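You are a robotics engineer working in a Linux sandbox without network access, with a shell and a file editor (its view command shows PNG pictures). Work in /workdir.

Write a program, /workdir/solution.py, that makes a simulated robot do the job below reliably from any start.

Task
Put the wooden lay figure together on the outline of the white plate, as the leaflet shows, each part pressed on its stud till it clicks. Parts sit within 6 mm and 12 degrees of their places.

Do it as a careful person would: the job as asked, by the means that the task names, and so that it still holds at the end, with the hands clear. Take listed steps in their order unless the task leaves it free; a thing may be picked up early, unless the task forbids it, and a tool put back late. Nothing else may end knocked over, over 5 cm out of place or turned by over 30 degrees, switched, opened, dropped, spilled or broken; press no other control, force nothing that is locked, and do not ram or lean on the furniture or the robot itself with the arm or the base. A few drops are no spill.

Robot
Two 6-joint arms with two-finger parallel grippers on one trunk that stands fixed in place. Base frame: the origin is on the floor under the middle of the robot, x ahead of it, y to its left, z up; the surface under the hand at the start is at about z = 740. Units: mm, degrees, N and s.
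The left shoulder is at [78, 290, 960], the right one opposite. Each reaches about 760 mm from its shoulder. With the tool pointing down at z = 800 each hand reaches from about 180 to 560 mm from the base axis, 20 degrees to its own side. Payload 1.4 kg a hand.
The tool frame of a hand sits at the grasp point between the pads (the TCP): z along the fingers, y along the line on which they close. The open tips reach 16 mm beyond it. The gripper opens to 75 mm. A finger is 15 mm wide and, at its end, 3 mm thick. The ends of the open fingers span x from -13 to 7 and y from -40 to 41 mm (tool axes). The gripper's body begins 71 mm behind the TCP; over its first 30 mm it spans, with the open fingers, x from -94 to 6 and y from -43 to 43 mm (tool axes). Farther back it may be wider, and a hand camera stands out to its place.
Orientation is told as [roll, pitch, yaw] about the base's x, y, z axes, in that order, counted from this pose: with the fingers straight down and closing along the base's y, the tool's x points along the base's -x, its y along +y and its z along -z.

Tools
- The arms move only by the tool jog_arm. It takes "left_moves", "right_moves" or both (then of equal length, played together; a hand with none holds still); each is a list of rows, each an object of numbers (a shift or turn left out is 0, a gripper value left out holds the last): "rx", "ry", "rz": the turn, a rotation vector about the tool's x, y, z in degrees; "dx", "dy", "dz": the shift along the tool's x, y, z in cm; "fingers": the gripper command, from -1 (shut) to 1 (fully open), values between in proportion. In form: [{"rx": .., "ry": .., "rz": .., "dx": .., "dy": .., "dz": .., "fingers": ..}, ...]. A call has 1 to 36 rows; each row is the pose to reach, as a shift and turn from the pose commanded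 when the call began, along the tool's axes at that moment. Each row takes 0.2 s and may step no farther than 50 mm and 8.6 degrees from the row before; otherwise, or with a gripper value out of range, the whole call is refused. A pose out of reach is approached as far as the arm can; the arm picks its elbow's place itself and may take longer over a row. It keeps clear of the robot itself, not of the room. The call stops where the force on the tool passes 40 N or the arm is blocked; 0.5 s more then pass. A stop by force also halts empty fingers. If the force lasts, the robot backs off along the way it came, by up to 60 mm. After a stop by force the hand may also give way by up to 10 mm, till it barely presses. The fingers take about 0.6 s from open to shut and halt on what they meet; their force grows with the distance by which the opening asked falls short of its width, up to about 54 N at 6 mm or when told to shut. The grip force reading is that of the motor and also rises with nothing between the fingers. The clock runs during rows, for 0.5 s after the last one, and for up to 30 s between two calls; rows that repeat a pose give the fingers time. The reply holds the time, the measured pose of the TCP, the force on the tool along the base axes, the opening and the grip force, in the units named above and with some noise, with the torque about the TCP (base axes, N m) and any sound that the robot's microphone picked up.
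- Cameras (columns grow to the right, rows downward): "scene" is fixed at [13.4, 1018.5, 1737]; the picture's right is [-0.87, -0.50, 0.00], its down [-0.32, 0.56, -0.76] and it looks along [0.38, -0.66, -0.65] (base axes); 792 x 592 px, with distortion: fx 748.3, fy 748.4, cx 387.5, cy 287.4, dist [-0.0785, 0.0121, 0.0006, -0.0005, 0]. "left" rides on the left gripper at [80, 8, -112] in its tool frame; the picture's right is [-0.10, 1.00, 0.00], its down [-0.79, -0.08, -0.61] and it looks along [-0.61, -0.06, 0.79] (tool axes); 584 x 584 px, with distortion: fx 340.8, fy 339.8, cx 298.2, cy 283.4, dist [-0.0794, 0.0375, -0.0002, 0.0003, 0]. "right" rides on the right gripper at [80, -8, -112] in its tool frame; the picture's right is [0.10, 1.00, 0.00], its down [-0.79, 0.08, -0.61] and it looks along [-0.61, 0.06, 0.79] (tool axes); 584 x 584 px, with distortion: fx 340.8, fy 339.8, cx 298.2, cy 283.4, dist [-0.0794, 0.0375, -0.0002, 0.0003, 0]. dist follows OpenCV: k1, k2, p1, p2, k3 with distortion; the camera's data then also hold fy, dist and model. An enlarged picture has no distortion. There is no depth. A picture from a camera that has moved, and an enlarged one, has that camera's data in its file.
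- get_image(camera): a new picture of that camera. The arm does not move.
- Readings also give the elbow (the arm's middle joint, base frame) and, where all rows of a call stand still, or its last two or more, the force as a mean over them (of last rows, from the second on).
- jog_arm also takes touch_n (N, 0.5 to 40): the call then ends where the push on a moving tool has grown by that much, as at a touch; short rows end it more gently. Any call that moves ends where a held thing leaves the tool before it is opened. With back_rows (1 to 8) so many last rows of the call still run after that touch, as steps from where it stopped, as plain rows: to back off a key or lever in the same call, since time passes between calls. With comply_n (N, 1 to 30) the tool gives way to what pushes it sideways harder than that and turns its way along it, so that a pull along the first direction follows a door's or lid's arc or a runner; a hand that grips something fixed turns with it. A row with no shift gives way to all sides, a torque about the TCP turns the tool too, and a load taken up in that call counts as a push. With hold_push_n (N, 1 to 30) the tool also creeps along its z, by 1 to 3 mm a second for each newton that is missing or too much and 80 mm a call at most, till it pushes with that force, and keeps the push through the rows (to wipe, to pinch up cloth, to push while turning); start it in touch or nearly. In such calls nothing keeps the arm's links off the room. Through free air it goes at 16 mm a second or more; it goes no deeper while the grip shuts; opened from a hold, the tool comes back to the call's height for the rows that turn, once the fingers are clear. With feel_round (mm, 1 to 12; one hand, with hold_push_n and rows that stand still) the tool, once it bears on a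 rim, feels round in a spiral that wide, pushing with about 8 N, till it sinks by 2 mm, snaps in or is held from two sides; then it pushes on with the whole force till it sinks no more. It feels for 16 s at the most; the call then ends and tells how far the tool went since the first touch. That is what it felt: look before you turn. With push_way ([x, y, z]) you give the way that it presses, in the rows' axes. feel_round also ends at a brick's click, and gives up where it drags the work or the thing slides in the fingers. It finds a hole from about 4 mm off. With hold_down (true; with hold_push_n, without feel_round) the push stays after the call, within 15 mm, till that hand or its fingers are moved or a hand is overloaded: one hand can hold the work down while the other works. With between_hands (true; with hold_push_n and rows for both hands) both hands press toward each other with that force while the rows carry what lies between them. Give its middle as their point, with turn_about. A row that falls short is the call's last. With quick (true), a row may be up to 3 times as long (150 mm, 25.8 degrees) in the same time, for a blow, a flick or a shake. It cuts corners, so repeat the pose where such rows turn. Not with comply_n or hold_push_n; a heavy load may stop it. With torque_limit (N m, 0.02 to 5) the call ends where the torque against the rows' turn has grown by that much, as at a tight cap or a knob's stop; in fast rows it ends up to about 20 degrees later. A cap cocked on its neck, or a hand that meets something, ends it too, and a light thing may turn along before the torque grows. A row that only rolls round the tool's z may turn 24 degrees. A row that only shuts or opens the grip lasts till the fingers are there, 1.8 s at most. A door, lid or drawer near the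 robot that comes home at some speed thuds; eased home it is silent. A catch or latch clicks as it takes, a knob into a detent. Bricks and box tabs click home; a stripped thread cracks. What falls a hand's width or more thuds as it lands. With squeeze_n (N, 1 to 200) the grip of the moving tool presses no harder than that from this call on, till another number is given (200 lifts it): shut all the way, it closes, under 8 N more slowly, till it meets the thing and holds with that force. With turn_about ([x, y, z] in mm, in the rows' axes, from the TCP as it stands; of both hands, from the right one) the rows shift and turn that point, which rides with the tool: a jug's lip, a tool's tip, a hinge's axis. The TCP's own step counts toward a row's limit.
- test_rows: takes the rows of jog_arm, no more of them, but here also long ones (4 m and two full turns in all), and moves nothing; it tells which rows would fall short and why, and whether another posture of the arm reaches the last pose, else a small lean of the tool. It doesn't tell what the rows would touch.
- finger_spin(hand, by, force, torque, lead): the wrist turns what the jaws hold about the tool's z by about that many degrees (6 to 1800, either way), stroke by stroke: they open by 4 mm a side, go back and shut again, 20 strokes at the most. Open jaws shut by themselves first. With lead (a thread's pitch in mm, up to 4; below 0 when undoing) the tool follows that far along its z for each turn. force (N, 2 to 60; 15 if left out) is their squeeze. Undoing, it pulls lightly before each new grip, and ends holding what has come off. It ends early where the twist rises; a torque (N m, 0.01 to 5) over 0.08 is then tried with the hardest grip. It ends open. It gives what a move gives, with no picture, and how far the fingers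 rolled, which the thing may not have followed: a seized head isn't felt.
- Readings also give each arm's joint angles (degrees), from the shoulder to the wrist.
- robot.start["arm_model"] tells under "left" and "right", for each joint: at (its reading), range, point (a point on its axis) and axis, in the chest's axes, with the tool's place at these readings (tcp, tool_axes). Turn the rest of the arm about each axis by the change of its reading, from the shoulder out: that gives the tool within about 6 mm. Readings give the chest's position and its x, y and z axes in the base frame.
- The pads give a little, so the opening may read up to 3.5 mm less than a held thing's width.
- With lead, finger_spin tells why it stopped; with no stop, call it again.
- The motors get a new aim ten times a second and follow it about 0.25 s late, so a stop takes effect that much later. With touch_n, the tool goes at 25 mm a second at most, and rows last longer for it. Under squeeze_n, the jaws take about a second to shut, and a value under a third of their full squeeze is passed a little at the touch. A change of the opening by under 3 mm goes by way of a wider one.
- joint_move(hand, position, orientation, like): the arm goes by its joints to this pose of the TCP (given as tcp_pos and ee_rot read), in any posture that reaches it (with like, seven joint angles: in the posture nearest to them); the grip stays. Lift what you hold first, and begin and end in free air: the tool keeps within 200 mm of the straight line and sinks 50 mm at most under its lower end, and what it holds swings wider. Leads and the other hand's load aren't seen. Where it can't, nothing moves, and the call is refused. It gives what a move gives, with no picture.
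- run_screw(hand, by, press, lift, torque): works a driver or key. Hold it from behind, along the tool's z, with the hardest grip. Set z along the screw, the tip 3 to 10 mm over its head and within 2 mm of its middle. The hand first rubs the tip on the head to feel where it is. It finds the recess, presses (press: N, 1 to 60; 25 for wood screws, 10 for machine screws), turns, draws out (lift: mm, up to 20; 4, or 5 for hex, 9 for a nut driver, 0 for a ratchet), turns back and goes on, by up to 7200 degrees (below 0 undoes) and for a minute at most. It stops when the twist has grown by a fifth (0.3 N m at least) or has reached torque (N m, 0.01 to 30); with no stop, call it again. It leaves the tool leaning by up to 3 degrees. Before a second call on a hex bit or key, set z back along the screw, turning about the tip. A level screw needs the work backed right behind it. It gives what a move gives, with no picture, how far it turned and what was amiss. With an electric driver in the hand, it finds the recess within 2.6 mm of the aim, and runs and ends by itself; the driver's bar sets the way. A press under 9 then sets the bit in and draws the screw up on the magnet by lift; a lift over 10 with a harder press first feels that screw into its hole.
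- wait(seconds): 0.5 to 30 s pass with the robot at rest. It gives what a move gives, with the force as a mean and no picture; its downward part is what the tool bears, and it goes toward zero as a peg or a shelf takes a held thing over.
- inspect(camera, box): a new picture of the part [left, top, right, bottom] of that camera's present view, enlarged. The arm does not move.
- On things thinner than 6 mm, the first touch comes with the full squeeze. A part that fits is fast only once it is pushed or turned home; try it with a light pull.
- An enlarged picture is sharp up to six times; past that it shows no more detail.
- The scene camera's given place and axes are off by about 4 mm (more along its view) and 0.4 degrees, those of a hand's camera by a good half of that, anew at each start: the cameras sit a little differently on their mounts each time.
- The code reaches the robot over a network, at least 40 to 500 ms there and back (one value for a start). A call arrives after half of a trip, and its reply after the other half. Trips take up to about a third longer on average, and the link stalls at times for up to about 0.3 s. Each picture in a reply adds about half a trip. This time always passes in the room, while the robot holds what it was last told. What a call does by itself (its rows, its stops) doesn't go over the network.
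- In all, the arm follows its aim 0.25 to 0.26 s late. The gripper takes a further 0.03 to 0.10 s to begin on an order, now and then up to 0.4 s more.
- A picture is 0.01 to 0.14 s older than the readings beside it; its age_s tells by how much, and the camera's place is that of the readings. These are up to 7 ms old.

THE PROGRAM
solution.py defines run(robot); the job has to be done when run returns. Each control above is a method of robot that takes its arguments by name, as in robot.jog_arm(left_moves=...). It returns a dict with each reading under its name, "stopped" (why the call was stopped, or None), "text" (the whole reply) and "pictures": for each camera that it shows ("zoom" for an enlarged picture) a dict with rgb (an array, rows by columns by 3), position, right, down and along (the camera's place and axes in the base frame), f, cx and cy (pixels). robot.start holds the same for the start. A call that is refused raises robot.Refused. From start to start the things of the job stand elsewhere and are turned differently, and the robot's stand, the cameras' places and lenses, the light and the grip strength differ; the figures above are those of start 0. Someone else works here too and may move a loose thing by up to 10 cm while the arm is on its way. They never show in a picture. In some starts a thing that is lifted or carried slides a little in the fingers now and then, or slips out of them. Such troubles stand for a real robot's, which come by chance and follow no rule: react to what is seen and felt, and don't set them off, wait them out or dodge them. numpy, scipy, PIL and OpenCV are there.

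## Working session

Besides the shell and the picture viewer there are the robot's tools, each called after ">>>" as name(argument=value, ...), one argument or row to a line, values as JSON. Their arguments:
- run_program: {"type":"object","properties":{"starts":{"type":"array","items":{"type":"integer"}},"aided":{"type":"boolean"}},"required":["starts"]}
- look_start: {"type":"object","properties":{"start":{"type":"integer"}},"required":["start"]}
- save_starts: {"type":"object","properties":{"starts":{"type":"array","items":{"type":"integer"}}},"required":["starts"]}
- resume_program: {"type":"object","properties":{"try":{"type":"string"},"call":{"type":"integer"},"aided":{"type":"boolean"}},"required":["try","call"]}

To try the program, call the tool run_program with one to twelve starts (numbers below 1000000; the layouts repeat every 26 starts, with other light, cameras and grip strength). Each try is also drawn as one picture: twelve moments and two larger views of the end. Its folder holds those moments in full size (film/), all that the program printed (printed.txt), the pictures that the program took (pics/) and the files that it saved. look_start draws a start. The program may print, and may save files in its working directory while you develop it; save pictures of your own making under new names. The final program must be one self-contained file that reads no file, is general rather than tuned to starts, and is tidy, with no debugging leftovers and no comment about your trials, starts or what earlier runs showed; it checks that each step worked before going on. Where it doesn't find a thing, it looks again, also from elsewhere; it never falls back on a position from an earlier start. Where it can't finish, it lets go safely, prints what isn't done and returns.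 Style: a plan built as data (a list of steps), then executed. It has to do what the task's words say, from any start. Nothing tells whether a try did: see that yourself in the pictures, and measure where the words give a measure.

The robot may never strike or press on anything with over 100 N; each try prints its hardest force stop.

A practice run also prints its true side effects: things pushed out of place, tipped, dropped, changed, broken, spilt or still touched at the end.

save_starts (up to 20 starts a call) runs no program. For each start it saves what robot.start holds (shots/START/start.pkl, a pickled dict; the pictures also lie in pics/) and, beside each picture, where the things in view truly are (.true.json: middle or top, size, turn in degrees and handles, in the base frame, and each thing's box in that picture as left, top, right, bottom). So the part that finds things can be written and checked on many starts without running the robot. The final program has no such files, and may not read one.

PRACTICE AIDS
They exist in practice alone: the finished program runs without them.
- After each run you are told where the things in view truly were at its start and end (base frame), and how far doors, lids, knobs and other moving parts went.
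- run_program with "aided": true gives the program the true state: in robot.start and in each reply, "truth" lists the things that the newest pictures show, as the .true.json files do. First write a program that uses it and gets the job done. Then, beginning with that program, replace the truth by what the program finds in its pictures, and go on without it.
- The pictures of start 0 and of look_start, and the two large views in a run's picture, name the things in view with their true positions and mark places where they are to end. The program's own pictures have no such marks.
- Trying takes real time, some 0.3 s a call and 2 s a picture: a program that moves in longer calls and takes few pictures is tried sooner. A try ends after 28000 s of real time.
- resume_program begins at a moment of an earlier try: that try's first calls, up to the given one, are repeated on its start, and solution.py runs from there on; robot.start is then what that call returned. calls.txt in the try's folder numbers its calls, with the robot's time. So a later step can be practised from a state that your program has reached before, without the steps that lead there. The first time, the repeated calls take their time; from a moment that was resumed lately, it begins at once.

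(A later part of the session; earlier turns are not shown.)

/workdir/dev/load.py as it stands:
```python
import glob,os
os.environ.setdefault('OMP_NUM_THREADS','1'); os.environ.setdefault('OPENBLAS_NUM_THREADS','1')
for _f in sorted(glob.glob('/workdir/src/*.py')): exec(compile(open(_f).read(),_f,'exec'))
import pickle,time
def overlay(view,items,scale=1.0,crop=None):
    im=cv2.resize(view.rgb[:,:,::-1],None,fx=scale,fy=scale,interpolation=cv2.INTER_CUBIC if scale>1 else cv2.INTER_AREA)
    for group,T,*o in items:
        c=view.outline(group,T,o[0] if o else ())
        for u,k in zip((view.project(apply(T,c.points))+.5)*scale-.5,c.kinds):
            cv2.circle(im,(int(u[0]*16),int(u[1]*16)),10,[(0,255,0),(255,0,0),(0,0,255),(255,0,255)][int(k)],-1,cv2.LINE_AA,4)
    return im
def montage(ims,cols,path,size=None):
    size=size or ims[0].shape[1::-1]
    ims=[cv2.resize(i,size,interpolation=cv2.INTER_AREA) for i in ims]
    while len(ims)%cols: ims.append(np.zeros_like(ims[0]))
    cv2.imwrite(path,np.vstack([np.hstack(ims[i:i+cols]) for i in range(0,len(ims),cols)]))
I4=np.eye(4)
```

>>> run_program(
  starts=[14,15,18,20,9,2,12,23,24,25],
)

```text
start 14: the program ran to its end; ended at 1424 s after 867 calls; force stops 0; side effects: none; picture: runs/030_start14/film.png
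truly, at the start (base frame, mm): wooden pelvis middle [639.0, -366.0, 759.0], turned 101.0 degrees; wooden waist middle [740.0, -353.0, 755.0], turned 76.0 degrees; wooden chest middle [730.0, 255.0, 760.0], turned 95.0 degrees; wooden neck middle [371.0, 126.0, 748.0], turned 66.0 degrees; wooden head middle [499.0, 359.0, 760.0], turned -92.0 degrees; pale thigh middle [606.0, 445.0, 750.0], turned 122.0 degrees; pale shin middle [452.0, 36.0, 758.0], turned -177.0 degrees; pale foot middle [447.0, 385.0, 757.0], turned -76.0 degrees; pale upper arm middle [379.0, 271.0, 754.0], turned -29.0 degrees; pale forearm middle [387.0, -70.0, 756.0], turned 127.0 degrees; pale hand middle [452.0, 95.0, 757.0], turned 180.0 degrees; dark thigh middle [452.0, -216.0, 759.0], turned 162.0 degrees; dark shin middle [439.0, -326.0, 758.0], turned -65.0 degrees; dark foot middle [460.0, -95.0, 757.0], turned 164.0 degrees; dark upper arm middle [452.0, -155.0, 758.0], turned 141.0 degrees; dark forearm middle [419.0, -428.0, 757.0], turned 151.0 degrees
truly, at the end (base frame, mm): wooden pelvis middle [628.0, -43.0, 768.0], turned -89.0 degrees; wooden waist middle [628.0, 3.0, 768.0], turned -89.0 degrees; wooden chest middle [629.0, 53.0, 769.0], turned -89.0 degrees; wooden neck middle [627.0, 100.0, 766.0], turned -89.0 degrees; wooden head middle [624.0, 134.0, 769.0], turned -88.0 degrees; pale thigh middle [605.0, -111.0, 768.0], turned -89.0 degrees; pale shin middle [598.0, -193.0, 767.0], turned -89.0 degrees; pale foot middle [591.0, -249.0, 766.0], turned -88.0 degrees; pale upper arm middle [572.0, 40.0, 767.0], turned -89.0 degrees; pale forearm middle [558.0, -12.0, 766.0], turned -89.0 degrees; pale hand middle [561.0, -60.0, 766.0], turned -88.0 degrees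; dark thigh middle [661.0, -109.0, 768.0], turned -89.0 degrees; dark shin middle [670.0, -188.0, 767.0], turned -89.0 degrees; dark foot middle [670.0, -244.0, 766.0], turned -89.0 degrees; dark upper arm middle [687.0, 44.0, 767.0], turned -89.0 degrees; dark forearm middle [699.0, -6.0, 766.0], turned -88.0 degrees
step 23 placed 18 open 0 snaps 18 pops 0 off 1.1 mm 1.6 deg calls 867 real 1582 cpu 99 mem 289 | 625 the left arm was stopped on its way | 629 the dark upper arm slipped out of the fingers

start 15: the program ran to its end; ended at 1522 s after 975 calls; force stops 0; side effects: none; picture: runs/030_start15/film.png
truly, at the start (base frame, mm): wooden pelvis middle [540.0, -354.0, 759.0], turned -80.0 degrees; wooden waist middle [643.0, -472.0, 758.0], turned 5.0 degrees; wooden chest middle [700.0, 311.0, 760.0], turned -22.0 degrees; wooden neck middle [529.0, 303.0, 757.0], turned -140.0 degrees; wooden head middle [588.0, 358.0, 760.0], turned -95.0 degrees; pale thigh middle [452.0, 156.0, 759.0], turned -171.0 degrees; pale shin middle [370.0, 322.0, 748.0], turned 92.0 degrees; pale foot middle [370.0, 217.0, 748.0], turned 136.0 degrees; pale forearm middle [469.0, -28.0, 757.0], turned -4.0 degrees; pale hand middle [366.0, 120.0, 748.0], turned -75.0 degrees; dark thigh middle [452.0, -216.0, 759.0], turned 162.0 degrees; dark shin middle [415.0, -491.0, 758.0], turned -85.0 degrees; dark foot middle [361.0, -371.0, 748.0], turned 47.0 degrees; dark upper arm middle [452.0, -155.0, 758.0], turned 141.0 degrees; dark forearm middle [702.0, -375.0, 757.0], turned -31.0 degrees; dark hand middle [436.0, -299.0, 757.0], turned -146.0 degrees
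truly, at the end (base frame, mm): wooden pelvis middle [631.0, -42.0, 768.0], turned -90.0 degrees; wooden waist middle [632.0, 3.0, 768.0], turned -89.0 degrees; wooden chest middle [633.0, 53.0, 769.0], turned -89.0 degrees; wooden neck middle [632.0, 100.0, 766.0], turned -89.0 degrees; wooden head middle [628.0, 135.0, 769.0], turned -88.0 degrees; pale thigh middle [608.0, -111.0, 768.0], turned -89.0 degrees; pale shin middle [600.0, -192.0, 767.0], turned -89.0 degrees; pale foot middle [593.0, -249.0, 766.0], turned -89.0 degrees; pale upper arm middle [576.0, 41.0, 767.0], turned -89.0 degrees; pale forearm middle [561.0, -11.0, 766.0], turned -89.0 degrees; pale hand middle [564.0, -59.0, 766.0], turned -89.0 degrees; dark thigh middle [663.0, -109.0, 768.0], turned -89.0 degrees; dark shin middle [673.0, -188.0, 767.0], turned -89.0 degrees; dark foot middle [673.0, -244.0, 766.0], turned -89.0 degrees; dark upper arm middle [691.0, 44.0, 767.0], turned -89.0 degrees; dark forearm middle [702.0, -5.0, 766.0], turned -89.0 degrees
step 23 placed 18 open 0 snaps 20 pops 2 off 0.9 mm 3.1 deg calls 975 real 1697 cpu 117 mem 286 | 117 the right arm was stopped on its way | 121 the pale forearm slipped out of the fingers | 917 the red bag doesn't show in the hand

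start 18: the program ran to its end; ended at 1490 s after 926 calls; force stops 1, the hardest at 41 N; side effects: none; picture: runs/030_start18/film.png
truly, at the start (base frame, mm): wooden pelvis middle [500.0, -291.0, 759.0], turned -148.0 degrees; wooden waist middle [512.0, -210.0, 758.0], turned -177.0 degrees; wooden chest middle [703.0, 400.0, 757.0], turned 94.0 degrees; wooden neck middle [426.0, 497.0, 757.0], turned 0.0 degrees; wooden head middle [524.0, 487.0, 760.0], turned 18.0 degrees; pale thigh middle [346.0, 330.0, 759.0], turned 91.0 degrees; pale shin middle [327.0, 180.0, 753.0], turned 80.0 degrees; pale foot middle [649.0, 500.0, 757.0], turned -143.0 degrees; pale upper arm middle [418.0, 414.0, 758.0], turned -126.0 degrees; pale forearm middle [402.0, 125.0, 757.0], turned 176.0 degrees; pale hand middle [402.0, 245.0, 757.0], turned -180.0 degrees; dark thigh middle [402.0, -65.0, 759.0], turned 162.0 degrees; dark shin middle [675.0, -246.0, 758.0], turned -109.0 degrees; dark foot middle [331.0, 24.0, 748.0], turned 104.0 degrees; dark upper arm middle [418.0, -162.0, 758.0], turned 125.0 degrees; dark forearm middle [331.0, -215.0, 754.0], turned 73.0 degrees
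truly, at the end (base frame, mm): wooden pelvis middle [583.0, 112.0, 768.0], turned -90.0 degrees; wooden waist middle [585.0, 158.0, 767.0], turned -95.0 degrees; wooden chest middle [588.0, 208.0, 769.0], turned -89.0 degrees; wooden neck middle [586.0, 255.0, 766.0], turned -87.0 degrees; wooden head middle [582.0, 290.0, 769.0], turned -88.0 degrees; pale thigh middle [558.0, 44.0, 768.0], turned -91.0 degrees; pale shin middle [549.0, -37.0, 767.0], turned -90.0 degrees; pale foot middle [541.0, -93.0, 766.0], turned -91.0 degrees; pale upper arm middle [532.0, 196.0, 767.0], turned -88.0 degrees; pale forearm middle [518.0, 143.0, 766.0], turned -89.0 degrees; pale hand middle [521.0, 95.0, 766.0], turned -87.0 degrees; dark thigh middle [614.0, 46.0, 768.0], turned -90.0 degrees; dark shin middle [621.0, -34.0, 767.0], turned -91.0 degrees; dark foot middle [620.0, -90.0, 766.0], turned -91.0 degrees; dark upper arm middle [647.0, 200.0, 767.0], turned -87.0 degrees; dark forearm middle [659.0, 151.0, 766.0], turned -89.0 degrees
step 23 placed 18 open 2 snaps 19 pops 3 off 1.2 mm 2.4 deg calls 926 real 1730 cpu 97 mem 282

start 20: the program ran to its end; ended at 1603 s after 971 calls; force stops 0; side effects: none; picture: runs/030_start20/film.png
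truly, at the start (base frame, mm): wooden pelvis middle [562.0, -325.0, 759.0], turned -90.0 degrees; wooden waist middle [386.0, -502.0, 749.0], turned -98.0 degrees; wooden chest middle [591.0, 295.0, 760.0], turned 71.0 degrees; wooden neck middle [558.0, 455.0, 748.0], turned 18.0 degrees; wooden head middle [486.0, 403.0, 760.0], turned -11.0 degrees; pale thigh middle [283.0, 385.0, 756.0], turned 81.0 degrees; pale shin middle [352.0, 86.0, 758.0], turned -176.0 degrees; pale foot middle [414.0, 334.0, 757.0], turned -79.0 degrees; pale upper arm middle [340.0, 228.0, 758.0], turned -156.0 degrees; pale forearm middle [347.0, 13.0, 757.0], turned 20.0 degrees; pale hand middle [352.0, 145.0, 757.0], turned -180.0 degrees; dark thigh middle [462.0, -310.0, 759.0], turned -21.0 degrees; dark shin middle [754.0, -272.0, 749.0], turned 72.0 degrees; dark foot middle [360.0, -45.0, 757.0], turned 164.0 degrees; dark upper arm middle [352.0, -105.0, 758.0], turned 141.0 degrees; dark forearm middle [354.0, -302.0, 757.0], turned 135.0 degrees
truly, at the end (base frame, mm): wooden pelvis middle [531.0, 5.0, 768.0], turned -90.0 degrees; wooden waist middle [532.0, 51.0, 768.0], turned -90.0 degrees; wooden chest middle [533.0, 101.0, 769.0], turned -90.0 degrees; wooden neck middle [532.0, 148.0, 766.0], turned -89.0 degrees; wooden head middle [528.0, 182.0, 769.0], turned -89.0 degrees; pale thigh middle [507.0, -63.0, 768.0], turned -89.0 degrees; pale shin middle [499.0, -144.0, 767.0], turned -89.0 degrees; pale foot middle [492.0, -201.0, 766.0], turned -90.0 degrees; pale upper arm middle [477.0, 89.0, 767.0], turned -89.0 degrees; pale forearm middle [461.0, 37.0, 766.0], turned -90.0 degrees; pale hand middle [463.0, -11.0, 766.0], turned -89.0 degrees;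 dark thigh middle [563.0, -61.0, 768.0], turned -89.0 degrees; dark shin middle [572.0, -140.0, 767.0], turned -90.0 degrees; dark foot middle [571.0, -196.0, 766.0], turned -90.0 degrees; dark upper arm middle [591.0, 91.0, 767.0], turned -89.0 degrees; dark forearm middle [602.0, 42.0, 766.0], turned -91.0 degrees
step 23 placed 18 open 0 snaps 21 pops 3 off 1.3 mm 2.3 deg calls 971 real 1807 cpu 153 mem 280 | 308 the grasp on the wooden neck missed | 827 the right arm was stopped on its way | 832 the dark hand slipped out of the fingers

start 9: the program ran to its end; ended at 1555 s after 972 calls; force stops 0; side effects: none; picture: runs/030_start9/film.png
truly, at the start (base frame, mm): wooden pelvis middle [620.0, -386.0, 759.0], turned 61.0 degrees; wooden waist middle [609.0, -243.0, 758.0], turned -80.0 degrees; wooden chest middle [612.0, 360.0, 760.0], turned -179.0 degrees; wooden neck middle [478.0, 344.0, 757.0], turned 162.0 degrees; wooden head middle [575.0, 563.0, 751.0], turned -166.0 degrees; pale thigh middle [587.0, 456.0, 759.0], turned 173.0 degrees; pale shin middle [375.0, 263.0, 758.0], turned 129.0 degrees; pale foot middle [736.0, 400.0, 749.0], turned -100.0 degrees; pale upper arm middle [337.0, 364.0, 757.0], turned -84.0 degrees; pale forearm middle [442.0, -19.0, 757.0], turned 101.0 degrees; pale hand middle [402.0, 195.0, 757.0], turned -180.0 degrees; dark thigh middle [350.0, -119.0, 759.0], turned 32.0 degrees; dark shin middle [419.0, -289.0, 758.0], turned 72.0 degrees; dark foot middle [329.0, -26.0, 748.0], turned 80.0 degrees; dark upper arm middle [511.0, -275.0, 758.0], turned 91.0 degrees; dark forearm middle [324.0, -301.0, 748.0], turned 79.0 degrees
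truly, at the end (base frame, mm): wooden pelvis middle [582.0, 49.0, 768.0], turned -91.0 degrees; wooden waist middle [584.0, 94.0, 768.0], turned -89.0 degrees; wooden chest middle [586.0, 144.0, 769.0], turned -91.0 degrees; wooden neck middle [586.0, 191.0, 766.0], turned -90.0 degrees; wooden head middle [583.0, 226.0, 769.0], turned -90.0 degrees; pale thigh middle [558.0, -19.0, 768.0], turned -90.0 degrees; pale shin middle [548.0, -100.0, 767.0], turned -91.0 degrees; pale foot middle [539.0, -156.0, 766.0], turned -91.0 degrees; pale upper arm middle [530.0, 134.0, 767.0], turned -90.0 degrees; pale forearm middle [513.0, 82.0, 766.0], turned -91.0 degrees; pale hand middle [371.0, 452.0, 757.0], turned -67.0 degrees; dark thigh middle [613.0, -18.0, 768.0], turned -90.0 degrees; dark shin middle [620.0, -98.0, 767.0], turned -91.0 degrees; dark foot middle [619.0, -154.0, 766.0], turned -90.0 degrees; dark upper arm middle [644.0, 134.0, 767.0], turned -89.0 degrees; dark forearm middle [654.0, 85.0, 766.0], turned -91.0 degrees
step 18 placed 15 open 0 snaps 16 pops 1 off 1.0 mm 1.6 deg calls 972 real 1853 cpu 151 mem 284 | 99 the right arm was stopped on its way | 103 the dark thigh slipped out of the fingers | 397 the dark thigh slipped out of the fingers | 668 the right arm was stopped on its way | 672 the pale foot slipped out of the fingers | 711 the right arm was stopped on its way | 715 the dark upper arm slipped out of the fingers | 960 a place is out of the left arm's reach

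start 2: the program ran to its end; ended at 1531 s after 1001 calls; force stops 0; side effects: none; picture: runs/030_start2/film.png
truly, at the start (base frame, mm): wooden pelvis middle [626.0, -394.0, 759.0], turned 127.0 degrees; wooden waist middle [402.0, -438.0, 758.0], turned 5.0 degrees; wooden chest middle [652.0, 309.0, 757.0], turned 95.0 degrees; wooden neck middle [398.0, 422.0, 757.0], turned 81.0 degrees; wooden head middle [483.0, 408.0, 760.0], turned 55.0 degrees; pale thigh middle [544.0, 404.0, 759.0], turned 86.0 degrees; pale shin middle [352.0, 86.0, 758.0], turned -177.0 degrees; pale foot middle [518.0, 281.0, 757.0], turned -84.0 degrees; pale upper arm middle [352.0, 265.0, 758.0], turned -144.0 degrees; pale forearm middle [273.0, 55.0, 748.0], turned -87.0 degrees; pale hand middle [352.0, 145.0, 757.0], turned -180.0 degrees; dark thigh middle [352.0, -166.0, 759.0], turned 162.0 degrees; dark shin middle [312.0, -274.0, 758.0], turned 6.0 degrees; dark foot middle [361.0, -27.0, 757.0], turned 22.0 degrees; dark upper arm middle [352.0, -105.0, 758.0], turned 141.0 degrees; dark forearm middle [308.0, -396.0, 757.0], turned 121.0 degrees
truly, at the end (base frame, mm): wooden pelvis middle [528.0, 5.0, 768.0], turned -89.0 degrees; wooden waist middle [529.0, 50.0, 768.0], turned -92.0 degrees; wooden chest middle [531.0, 100.0, 769.0], turned -90.0 degrees; wooden neck middle [529.0, 147.0, 766.0], turned -88.0 degrees; wooden head middle [526.0, 182.0, 769.0], turned -89.0 degrees; pale thigh middle [504.0, -63.0, 768.0], turned -90.0 degrees; pale shin middle [496.0, -145.0, 767.0], turned -89.0 degrees; pale foot middle [489.0, -201.0, 766.0], turned -89.0 degrees; pale upper arm middle [474.0, 89.0, 767.0], turned -90.0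 degrees; pale forearm middle [458.0, 37.0, 766.0], turned -91.0 degrees; pale hand middle [460.0, -11.0, 766.0], turned -88.0 degrees; dark thigh middle [560.0, -61.0, 768.0], turned -90.0 degrees; dark shin middle [569.0, -141.0, 767.0], turned -88.0 degrees; dark foot middle [569.0, -197.0, 766.0], turned -91.0 degrees; dark upper arm middle [589.0, 91.0, 767.0], turned -90.0 degrees; dark forearm middle [599.0, 41.0, 766.0], turned -90.0 degrees
step 23 placed 18 open 0 snaps 22 pops 4 off 1.6 mm 3.0 deg calls 1001 real 1725 cpu 135 mem 271 | 604 the right arm was stopped on its way | 609 the dark forearm slipped out of the fingers | 816 the right arm was stopped on its way | 824 the dark hand slipped out of the fingers

start 12: the program ran to its end; ended at 1703 s after 966 calls; force stops 0; side effects: none; picture: runs/030_start12/film.png
truly, at the start (base frame, mm): wooden pelvis middle [634.0, -350.0, 759.0], turned -146.0 degrees; wooden waist middle [292.0, -418.0, 758.0], turned -103.0 degrees; wooden chest middle [615.0, 307.0, 760.0], turned 98.0 degrees; wooden neck middle [371.0, 17.0, 757.0], turned 30.0 degrees; wooden head middle [406.0, 311.0, 760.0], turned 178.0 degrees; pale thigh middle [499.0, 274.0, 759.0], turned -28.0 degrees; pale shin middle [276.0, 72.0, 749.0], turned 100.0 degrees; pale foot middle [526.0, 484.0, 748.0], turned 48.0 degrees; pale upper arm middle [409.0, 486.0, 749.0], turned 10.0 degrees; pale forearm middle [268.0, -264.0, 748.0], turned 79.0 degrees; pale hand middle [352.0, 145.0, 757.0], turned -180.0 degrees; dark thigh middle [352.0, -166.0, 759.0], turned 162.0 degrees; dark shin middle [352.0, -284.0, 758.0], turned -173.0 degrees; dark foot middle [360.0, -45.0, 757.0], turned 164.0 degrees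; dark upper arm middle [352.0, -105.0, 758.0], turned 141.0 degrees; dark forearm middle [443.0, -380.0, 757.0], turned 176.0 degrees
truly, at the end (base frame, mm): wooden pelvis middle [532.0, 6.0, 768.0], turned -89.0 degrees; wooden waist middle [532.0, 51.0, 768.0], turned -90.0 degrees; wooden chest middle [534.0, 101.0, 769.0], turned -90.0 degrees; wooden neck middle [533.0, 148.0, 766.0], turned -89.0 degrees; wooden head middle [530.0, 183.0, 769.0], turned -90.0 degrees; pale thigh middle [508.0, -63.0, 768.0], turned -90.0 degrees; pale shin middle [499.0, -144.0, 767.0], turned -89.0 degrees; pale foot middle [492.0, -200.0, 766.0], turned -90.0 degrees; pale upper arm middle [477.0, 90.0, 767.0], turned -90.0 degrees; pale forearm middle [462.0, 38.0, 766.0], turned -89.0 degrees; pale hand middle [464.0, -10.0, 766.0], turned -91.0 degrees; dark thigh middle [563.0, -61.0, 768.0], turned -90.0 degrees; dark shin middle [571.0, -140.0, 767.0], turned -90.0 degrees; dark foot middle [571.0, -196.0, 766.0], turned -89.0 degrees; dark upper arm middle [592.0, 91.0, 767.0], turned -89.0 degrees; dark forearm middle [603.0, 42.0, 766.0], turned -90.0 degrees
step 23 placed 18 open 0 snaps 21 pops 3 off 1.6 mm 1.9 deg calls 966 real 1885 cpu 209 mem 274

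start 23: the program ran to its end; ended at 316 s after 200 calls; force stops 0; side effects: none; picture: runs/030_start23/film.png
truly, at the start (base frame, mm): wooden pelvis middle [770.0, -342.0, 750.0], turned 25.0 degrees; wooden waist middle [652.0, -311.0, 758.0], turned 92.0 degrees; wooden chest middle [708.0, 351.0, 760.0], turned 80.0 degrees; wooden neck middle [369.0, 383.0, 750.0], turned 170.0 degrees; wooden head middle [658.0, 492.0, 751.0], turned -123.0 degrees; pale thigh middle [369.0, 226.0, 750.0], turned -80.0 degrees; pale shin middle [524.0, 301.0, 758.0], turned -135.0 degrees; pale foot middle [405.0, 316.0, 757.0], turned 68.0 degrees; pale upper arm middle [479.0, 423.0, 758.0], turned 96.0 degrees; pale forearm middle [452.0, 25.0, 757.0], turned 176.0 degrees; pale hand middle [452.0, 145.0, 757.0], turned -180.0 degrees; dark thigh middle [452.0, -166.0, 759.0], turned 162.0 degrees; dark shin middle [494.0, -447.0, 758.0], turned -60.0 degrees; dark foot middle [373.0, -73.0, 748.0], turned -126.0 degrees; dark upper arm middle [452.0, -105.0, 758.0], turned 141.0 degrees; dark forearm middle [386.0, -355.0, 756.0], turned 33.0 degrees
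truly, at the end (base frame, mm): wooden pelvis middle [770.0, -342.0, 750.0], turned 25.0 degrees; wooden waist middle [652.0, -311.0, 758.0], turned 92.0 degrees; wooden chest middle [708.0, 351.0, 760.0], turned 80.0 degrees; wooden neck middle [369.0, 383.0, 750.0], turned 170.0 degrees; wooden head middle [658.0, 492.0, 751.0], turned -123.0 degrees; pale thigh middle [559.0, 507.0, 750.0], turned 77.0 degrees; pale shin middle [524.0, 301.0, 758.0], turned -136.0 degrees; pale foot middle [405.0, 316.0, 757.0], turned 68.0 degrees; pale upper arm middle [479.0, 423.0, 758.0], turned 95.0 degrees; pale forearm middle [456.0, 551.0, 748.0], turned -49.0 degrees; pale hand middle [541.0, 403.0, 757.0], turned -67.0 degrees; dark thigh middle [539.0, -350.0, 759.0], turned 50.0 degrees; dark shin middle [494.0, -447.0, 758.0], turned -60.0 degrees; dark foot middle [420.0, -288.0, 757.0], turned 164.0 degrees; dark upper arm middle [423.0, 486.0, 749.0], turned -107.0 degrees; dark forearm middle [386.0, -355.0, 755.0], turned 33.0 degrees
step 3 placed 0 open 0 snaps 0 pops 0 off 0.0 mm 0.0 deg calls 200 real 351 cpu 27 mem 240 | 185 there is no way to grasp the wooden pelvis | 185 there is no way to grasp the wooden pelvis | 185 there is no way to grasp the wooden pelvis | 185 there is no way to grasp the wooden pelvis | GAVE UP

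start 24: the program ran to its end; ended at 1322 s after 852 calls; force stops 0; side effects: none; picture: runs/030_start24/film.png
truly, at the start (base frame, mm): wooden pelvis middle [671.0, -347.0, 759.0], turned 63.0 degrees; wooden waist middle [443.0, -395.0, 758.0], turned 47.0 degrees; wooden chest middle [416.0, 496.0, 751.0], turned 47.0 degrees; wooden neck middle [512.0, 323.0, 757.0], turned -44.0 degrees; wooden head middle [428.0, 355.0, 760.0], turned 135.0 degrees; pale thigh middle [402.0, 206.0, 759.0], turned -171.0 degrees; pale shin middle [402.0, 86.0, 758.0], turned -176.0 degrees; pale foot middle [356.0, 318.0, 757.0], turned -66.0 degrees; pale upper arm middle [643.0, 299.0, 758.0], turned 144.0 degrees; pale forearm middle [402.0, 25.0, 757.0], turned 176.0 degrees; pale hand middle [402.0, 145.0, 757.0], turned -180.0 degrees; dark thigh middle [402.0, -165.0, 759.0], turned 162.0 degrees; dark shin middle [428.0, -267.0, 758.0], turned 90.0 degrees; dark foot middle [329.0, -103.0, 749.0], turned -173.0 degrees; dark upper arm middle [402.0, -105.0, 758.0], turned 141.0 degrees; dark forearm middle [485.0, -476.0, 749.0], turned -122.0 degrees
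truly, at the end (base frame, mm): wooden pelvis middle [580.0, 8.0, 768.0], turned -89.0 degrees; wooden waist middle [580.0, 53.0, 768.0], turned -90.0 degrees; wooden chest middle [581.0, 103.0, 769.0], turned -89.0 degrees; wooden neck middle [579.0, 150.0, 766.0], turned -90.0 degrees; wooden head middle [576.0, 185.0, 769.0], turned -89.0 degrees; pale thigh middle [557.0, -61.0, 768.0], turned -89.0 degrees; pale shin middle [549.0, -142.0, 767.0], turned -89.0 degrees; pale foot middle [542.0, -198.0, 766.0], turned -89.0 degrees; pale upper arm middle [524.0, 91.0, 767.0], turned -89.0 degrees; pale forearm middle [509.0, 39.0, 766.0], turned -89.0 degrees; pale hand middle [512.0, -9.0, 766.0], turned -88.0 degrees; dark thigh middle [612.0, -58.0, 768.0], turned -89.0 degrees; dark shin middle [621.0, -137.0, 767.0], turned -89.0 degrees; dark foot middle [621.0, -193.0, 766.0], turned -89.0 degrees; dark upper arm middle [639.0, 95.0, 767.0], turned -89.0 degrees; dark forearm middle [651.0, 45.0, 766.0], turned -89.0 degrees
step 23 placed 18 open 0 snaps 19 pops 1 off 1.1 mm 1.2 deg calls 852 real 1503 cpu 93 mem 278

start 25: the program ran to its end; ended at 1306 s after 807 calls; force stops 0; side effects: none; picture: runs/030_start25/film.png
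truly, at the start (base frame, mm): wooden pelvis middle [422.0, -492.0, 759.0], turned 92.0 degrees; wooden waist middle [588.0, -558.0, 758.0], turned -135.0 degrees; wooden chest middle [632.0, 242.0, 760.0], turned -2.0 degrees; wooden neck middle [455.0, 355.0, 751.0], turned 52.0 degrees; wooden head middle [510.0, 285.0, 760.0], turned -104.0 degrees; pale thigh middle [402.0, 106.0, 759.0], turned -171.0 degrees; pale shin middle [402.0, -14.0, 758.0], turned -177.0 degrees; pale foot middle [368.0, 311.0, 757.0], turned 141.0 degrees; pale upper arm middle [381.0, 229.0, 758.0], turned 127.0 degrees; pale forearm middle [402.0, -75.0, 757.0], turned 176.0 degrees; pale hand middle [402.0, 45.0, 757.0], turned 180.0 degrees; dark thigh middle [402.0, -266.0, 759.0], turned 162.0 degrees; dark shin middle [564.0, -409.0, 758.0], turned 115.0 degrees; dark foot middle [327.0, -70.0, 748.0], turned 51.0 degrees; dark upper arm middle [402.0, -205.0, 758.0], turned 141.0 degrees; dark forearm middle [354.0, -508.0, 757.0], turned -97.0 degrees
truly, at the end (base frame, mm): wooden pelvis middle [581.0, -94.0, 768.0], turned -89.0 degrees; wooden waist middle [582.0, -49.0, 768.0], turned -90.0 degrees; wooden chest middle [583.0, 1.0, 769.0], turned -89.0 degrees; wooden neck middle [581.0, 48.0, 766.0], turned -88.0 degrees; wooden head middle [577.0, 83.0, 769.0], turned -88.0 degrees; pale thigh middle [558.0, -163.0, 768.0], turned -89.0 degrees; pale shin middle [550.0, -244.0, 767.0], turned -89.0 degrees; pale foot middle [543.0, -301.0, 766.0], turned -89.0 degrees; pale upper arm middle [526.0, -10.0, 767.0], turned -89.0 degrees; pale forearm middle [511.0, -63.0, 766.0], turned -89.0 degrees; pale hand middle [514.0, -111.0, 766.0], turned -90.0 degrees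; dark thigh middle [613.0, -160.0, 768.0], turned -89.0 degrees; dark shin middle [623.0, -240.0, 767.0], turned -89.0 degrees; dark foot middle [623.0, -296.0, 766.0], turned -89.0 degrees; dark upper arm middle [641.0, -8.0, 767.0], turned -88.0 degrees; dark forearm middle [652.0, -56.0, 766.0], turned -91.0 degrees
step 23 placed 18 open 0 snaps 19 pops 1 off 1.7 mm 2.5 deg calls 807 real 1459 cpu 79 mem 270 | 698 the right arm was stopped on its way | 702 the pale hand slipped out of the fingers
```

```bash
cd /workdir; tail -45 runs/030_start18/log.txt | cut -c1-220; grep -n "STOP\|stop" runs/030_start18/calls.txt | cut -c1-250 | tail; tail -25 runs/030_start18/calls.txt | cut -c1-260
```

```text
[881 1650]    sight r True 0.69/900 [ 0.  -0.   0.  -0.3  0.2 -0. ]
[881 1650]      EYE [-0.4 -0.3  9.2] turn [ 0.  -0.1  0.2] F [ 0.3 -0.2  0.8] (np.True_, True)
[883 1653]    load True 0.80/260 [-0.1 -0.   0.1  0.  -0.1 -0. ]
[883 1653]    sight r True 0.70/832 [-0.1 -0.1 -0.   0.5 -0.2 -0.1]
[883 1653]      EYE [0.4 0.7 1.6] turn [-0.  -0.2  0.4] F [-1.4 -1.5  1.3] (np.True_, True)
[884 1655]    grip 42.2 -> 42.4 [ 0.6 -0.6  0.1] aim [-0.1  0.2  0.1 -0.2 -0.3 -1.7]
[886 1657]    sight r True 0.76/778 [-0.1 -0.1  0.   0.2 -0.6 -0.9]
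[886 1657]    placed red bag True 0.87/288 [ 0.1 -0.3  0.5] off [0.8 0.7]
[886 1657]  inserted red bag True open 1 of 18
[888 1659]    sight r True 0.67/1111 [ 0.  -0.1 -0.1  1.4  0.3 -0.2]
   !! call 892 t 1425.4 ['heard: snap']
[894 1667]    sight r True 0.64/1268 [-0.1 -0.   0.1 -0.9 -0.9 -0.7]
[894 1667]    placed red bag True 0.66/281 [-0.2  0.2 -0.2] off [0.5 0.5]
[894 1667]  pressed red bag right style 1 new limit 16 heard snap open 0 steps ['-0.1 5.1/2.9/3.3']
[894 1667] STEP 21 check_figure []
[897 1673]    sight l True 0.97/273 [-0.  -0.  -0.1  0.5 -1.5  0.2]
[897 1673]    placed wooden pelvis True 0.68/346 [-0.4 -0.4 -0.4] off [0.6 0. ]
[897 1673]    placed wooden waist True 0.81/232 [-0.1 -0.3  0. ] off [0.4 1. ]
[897 1673]    placed dark thigh True 0.81/308 [-0.5 -0.6 -0.1] off [0.3 0.3]
[897 1673]    placed pale thigh True 0.86/311 [-0.3 -0.5 -0. ] off [0.5 0.5]
[897 1673]    placed dark forearm True 0.76/113 [-0.2 -0.3 -0.1] off [0.7 1.2]
[897 1673]    placed pale forearm True 0.81/246 [ 0.1 -0.8  0.3] off [1.2 1. ]
[897 1673]    placed dark hand True 0.89/197 [-1.  -0.8  0.1] off [0.6 0.5]
[897 1673]    placed pale hand True 0.94/212 [ 0.3 -0.8  0.4] off [0.8 1.1]
[897 1673]    placed red bag True 0.73/260 [-1.1 -0.7  0.1] off [1.1 0.6]
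[899 1675]    sight l True 0.83/736 [ 0.1  0.   0.2 -0.5  1.8  0.3]
[899 1675]    placed wooden chest True 0.64/383 [-0.4 -0.1 -0.1] off [0.4 1.1]
[899 1675]    placed wooden neck True 0.80/194 [ 1.3 -0.4  0.1] off [0.8 2.4]
[899 1675]    placed wooden head True 0.88/232 [ 0.3 -0.8  0.1] off [0.4 0.2]
[899 1675]    placed dark upper arm True 0.76/255 [ 0.2 -0.1 -0.1] off [0.9 0.7]
[899 1676]    placed pale upper arm True 0.88/259 [-0.1  0.1  0.2] off [0.8 0.1]
[902 1680]    sight r True 0.98/386 [ 0.1  0.1  0.  -0.5 -1.3  0.8]
[902 1680]    placed dark shin True 0.72/298 [-0.4  0.3  0.1] off [0.4 0.5]
[902 1680]    placed pale shin True 0.82/290 [ 0.1 -0.2 -0. ] off [0.3 0.6]
[902 1680]    placed dark foot True 0.79/200 [-0.4  0.2  0.2] off [0.4 1. ]
[902 1680]    placed pale foot True 0.79/203 [-1.6  0.3 -0. ] off [0.5 2. ]
[902 1680]  figure: unseen [] off [0.6 0.4 0.4 0.8 0.4 0.3 0.5 0.4 0.3 0.4 0.5 0.9 0.8 0.7 1.2 0.6 0.8 1.1]
[902 1680] STEP 22 push_plate_back []
[905 1685]    sight l True 0.74/3419 [-0.  -0.2 -0.2  0.2  1.9 -0.2]
   !! call 911 t 1463.9 ['heard: pop, pop', 'stopped in row 6 (left hand): the force on the tool passed its limit at 41 N (the readings are from after the stop); the commanded pose is now the measured one']
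[914 1706]    sight l False 0.24/1222 [0. 0. 0. 0. 0. 0.]
[916 1710]    sight l True 0.63/5188 [-0.1 -0.  -9.7  0.9 12.5 -0.4]
[918 1714]    sight l True 0.61/3589 [ 0.  -0.1 -0.1 -2.   3.3  0.7]
[925 1728]    sight l True 0.86/448 [ 0.2 -0.1  0.1 10.  -2.8  1. ]
[925 1728] STEP 23 withdraw []
902 1444.8 s inspect
903 1448.7 s jog_arm
904 1452.2 s jog_arm
905 1452.4 s inspect
906 1454.2 s jog_arm
907 1455.5 s jog_arm
908 1457.6 s jog_arm
909 1460.0 s jog_arm
910 1461.7 s jog_arm
911 1463.9 s jog_arm
912 1465.2 s jog_arm
913 1466.7 s jog_arm
914 1466.8 s inspect
915 1469.9 s jog_arm
916 1470.1 s inspect
917 1474.0 s jog_arm
918 1474.1 s inspect
919 1477.5 s jog_arm
920 1478.8 s jog_arm
921 1480.5 s jog_arm
922 1482.4 s jog_arm
923 1483.7 s jog_arm
924 1485.0 s jog_arm
925 1485.2 s inspect
926 1489.9 s jog_arm
```

```bash
cd /workdir; tail -30 runs/030_start9/log.txt | cut -c1-220; grep -n "pelvis" runs/030_start23/log.txt | cut -c1-200 | head
```

```text
[948 1803]    load True 0.81/242 [ 0.3 -0.  -0.1 -0.   0.1  0. ]
[948 1803]    sight l True 0.69/580 [0.  0.  0.  0.1 0.1 0.3]
[948 1803]      EYE [-0.1 -0.2  9.2] turn [-0.1  0.4 -0.2] F [-0.1  0.6  0. ] (np.True_, True)
[950 1806]    load True 0.78/241 [-0.4 -0.2  0.1  0.2 -0.1 -0.3]
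[950 1806]    sight l True 0.75/487 [-0.   0.   0.  -0.3 -0.   0.3]
[950 1806]      EYE [-0.3 -0.4  2.2] turn [-0.5  0.2 -0.1] F [-0.5  0.   0.9] (np.True_, True)
[951 1808]    grip 26.0 -> 26.2 [-0.5  1.7  0.7] aim [  0.6   0.4  -1.2 -11.1   0.7  -4. ]
[953 1810]    sight l True 0.75/632 [-0.   0.1 -0.  -0.5 -0.1 -0.2]
[953 1810]    placed pale forearm True 0.75/317 [-0.   1.3 -0.4] off [0.9 0.6]
[953 1810]  inserted pale forearm True open 1 of 15
[955 1812]    sight l True 0.66/859 [-0.1  0.1  0.1  0.1 -0.6 -0.3]
   !! call 958 t 1523.1 ['heard: snap']
[960 1820]    sight l True 0.69/991 [-0.1  0.1  0.  -0.9 -0.1 -0.1]
[960 1820]    placed pale forearm True 0.82/317 [-0.  -0.6  0.1] off [0.3 0.7]
[960 1820]  pressed pale forearm left style 1 new limit 16 heard snap open 0 steps ['1.1 7.5/5.0/7.0']
[960 1820] STEP 18 assemble ['dark hand']
[960 1821]    spot cost 4.8 [390. 341. 749.]
[960 1821]  plan dark hand left at [309.  74. 735.] tilt 25 tip [20.7  0.   4.7] lean 20 w 16.0 open 32.0 cost 0.7 slack 3 direct
[960 1821] SETBACK a place is out of the left arm's reach
[960 1823]    spot cost 4.8 [390. 341. 749.]
[960 1823]  plan dark hand left at [309.  74. 735.] tilt 25 tip [20.7  0.   4.7] lean 20 w 16.0 open 32.0 cost 0.7 slack 3 direct
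[960 1823] SETBACK a place is out of the left arm's reach
[960 1824]    spot cost 4.8 [390. 341. 749.]
[960 1824]  plan dark hand left at [309.  74. 735.] tilt 25 tip [20.7  0.   4.7] lean 20 w 16.0 open 32.0 cost 0.7 slack 3 direct
[960 1824] SETBACK a place is out of the left arm's reach
[960 1826]    spot cost 4.8 [390. 341. 749.]
[960 1826]  plan dark hand left at [309.  74. 735.] tilt 25 tip [20.7  0.   4.7] lean 20 w 16.0 open 32.0 cost 0.7 slack 3 direct
[960 1826] SETBACK a place is out of the left arm's reach
[962 1833]    sight l True 0.67/3333 [-0.   0.1  0.1 -0.8  2.3 -0.1]
[971 1850]    sight l True 0.75/3690 [ 0.1  0.1  0.8 -1.  -3.4  0.2]
17:[43   65]    study [ 763. -345.  755.] [('wooden pelvis', 0.65, 0.79, 0)]
103:[185  315] STEP 3 assemble ['wooden pelvis']
104:[185  315] SETBACK there is no way to grasp the wooden pelvis
105:[185  316] SETBACK there is no way to grasp the wooden pelvis
106:[185  316] SETBACK there is no way to grasp the wooden pelvis
107:[185  316] SETBACK there is no way to grasp the wooden pelvis
```

View /workdir/runs/030_start18/film.png

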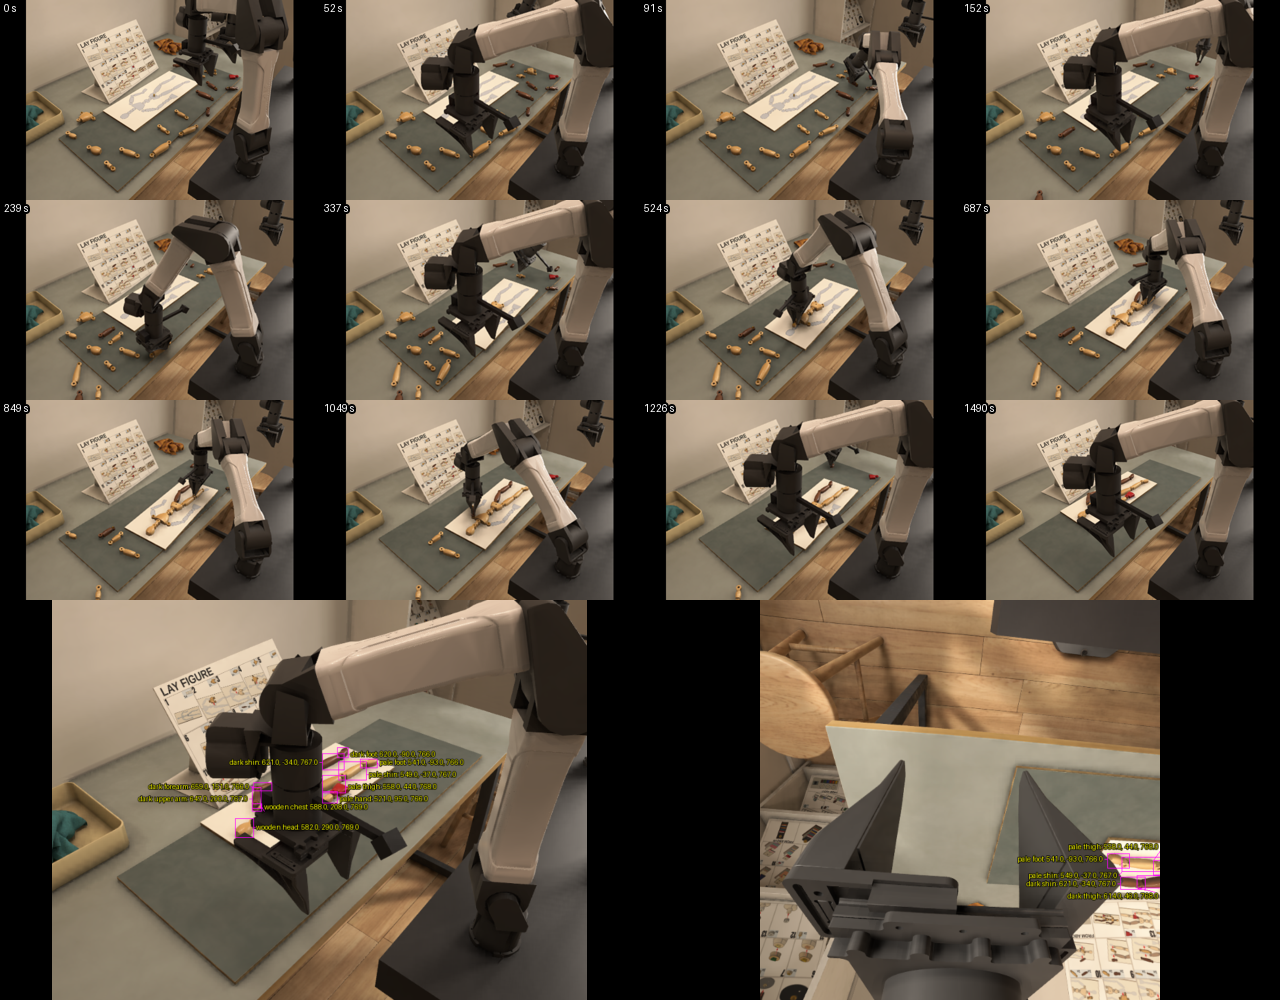

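```bash
cd /workdir; cat dev/poses.py; python dev/poses.py 030_start18 left 903 925; ls runs/030_start18/pics | tail -8; ls runs/030_start18; python - <<'E'
import cv2,glob,numpy as np
fs=sorted(glob.glob('/workdir/runs/030_start18/pics/*.png')+glob.glob('/workdir/runs/030_start18/pics/*.jpg'))[-5:]
print(fs)
ims=[cv2.resize(cv2.imread(f),(520,520)) for f in fs[:3]]
cv2.imwrite('/workdir/tmp/m.png',np.hstack(ims))
E
```

```text
# read poses and joints at the pictures of a run: run hand first last
from load import *
import json,sys
np.set_printoptions(linewidth=200,suppress=True,precision=1)
def pictures(run):
    calls=[int(l.split()[0]) for l in open(f'/workdir/runs/{run}/calls.txt') if 'inspect' in l]
    return dict(zip(calls,sorted(glob.glob(f'/workdir/runs/{run}/pics/*_zoom.json'),key=lambda f:int(f.split('/')[-1].split('_')[0]))))
def picture(f):
    d=json.load(open(f)); d['rgb']=cv2.imread(f[:-4]+'png')[:,:,::-1]; return d
if __name__=='__main__':
    run,hand,a,b=sys.argv[1],sys.argv[2],int(sys.argv[3]),int(sys.argv[4])
    st=pickle.load(open('/workdir/shots/0/start.pkl','rb')); mount=inv(read_tool(st,hand))@camera_pose(st['pictures'][hand])
    for n,f in pictures(run).items():
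        if a<=n<=b:
            T=camera_pose(json.load(open(f)))@inv(mount); q,s=joints_for(hand,T); print(n,T[:3,3],'z',T[:3,2].round(2),'q',q,'stretch %.0f'%s)
905 [323.5  72.7 814.6] z [ 0.5  0.  -0.8] q [ 46.9  16.1 129.   12.2 113.3  45.2] stretch 277
914 [527.2  83.6 867.9] z [ 0.3 -0.  -0.9] q [25.4 52.5 53.7 56.1 96.3 18.3] stretch 485
916 [ 431.1   99.6 1002.9] z [ 0.3 -0.  -1. ] q [28.9 29.6 61.3 73.4 96.6 20.4] stretch 473
918 [422.8  82.3 816.7] z [ 0.5  0.  -0.8] q [ 35.2  27.6 111.9  13.9 109.2  34. ] stretch 338
925 [551.2  91.  868.5] z [ 0.4  0.  -0.9] q [24.4 52.7 54.  51.4 99.7 21.2] stretch 485
977_zoom.json
977_zoom.png
979_zoom.json
979_zoom.png
981_zoom.json
981_zoom.png
988_zoom.json
988_zoom.png
calls.txt
ck
dbg
film
film.png
fits.pkl
log.txt
pics
printed.txt
solution.py
['/workdir/runs/030_start18/pics/968_zoom.png', '/workdir/runs/030_start18/pics/977_zoom.png', '/workdir/runs/030_start18/pics/979_zoom.png', '/workdir/runs/030_start18/pics/981_zoom.png', '/workdir/runs/030_start18/pics/988_zoom.png']
```

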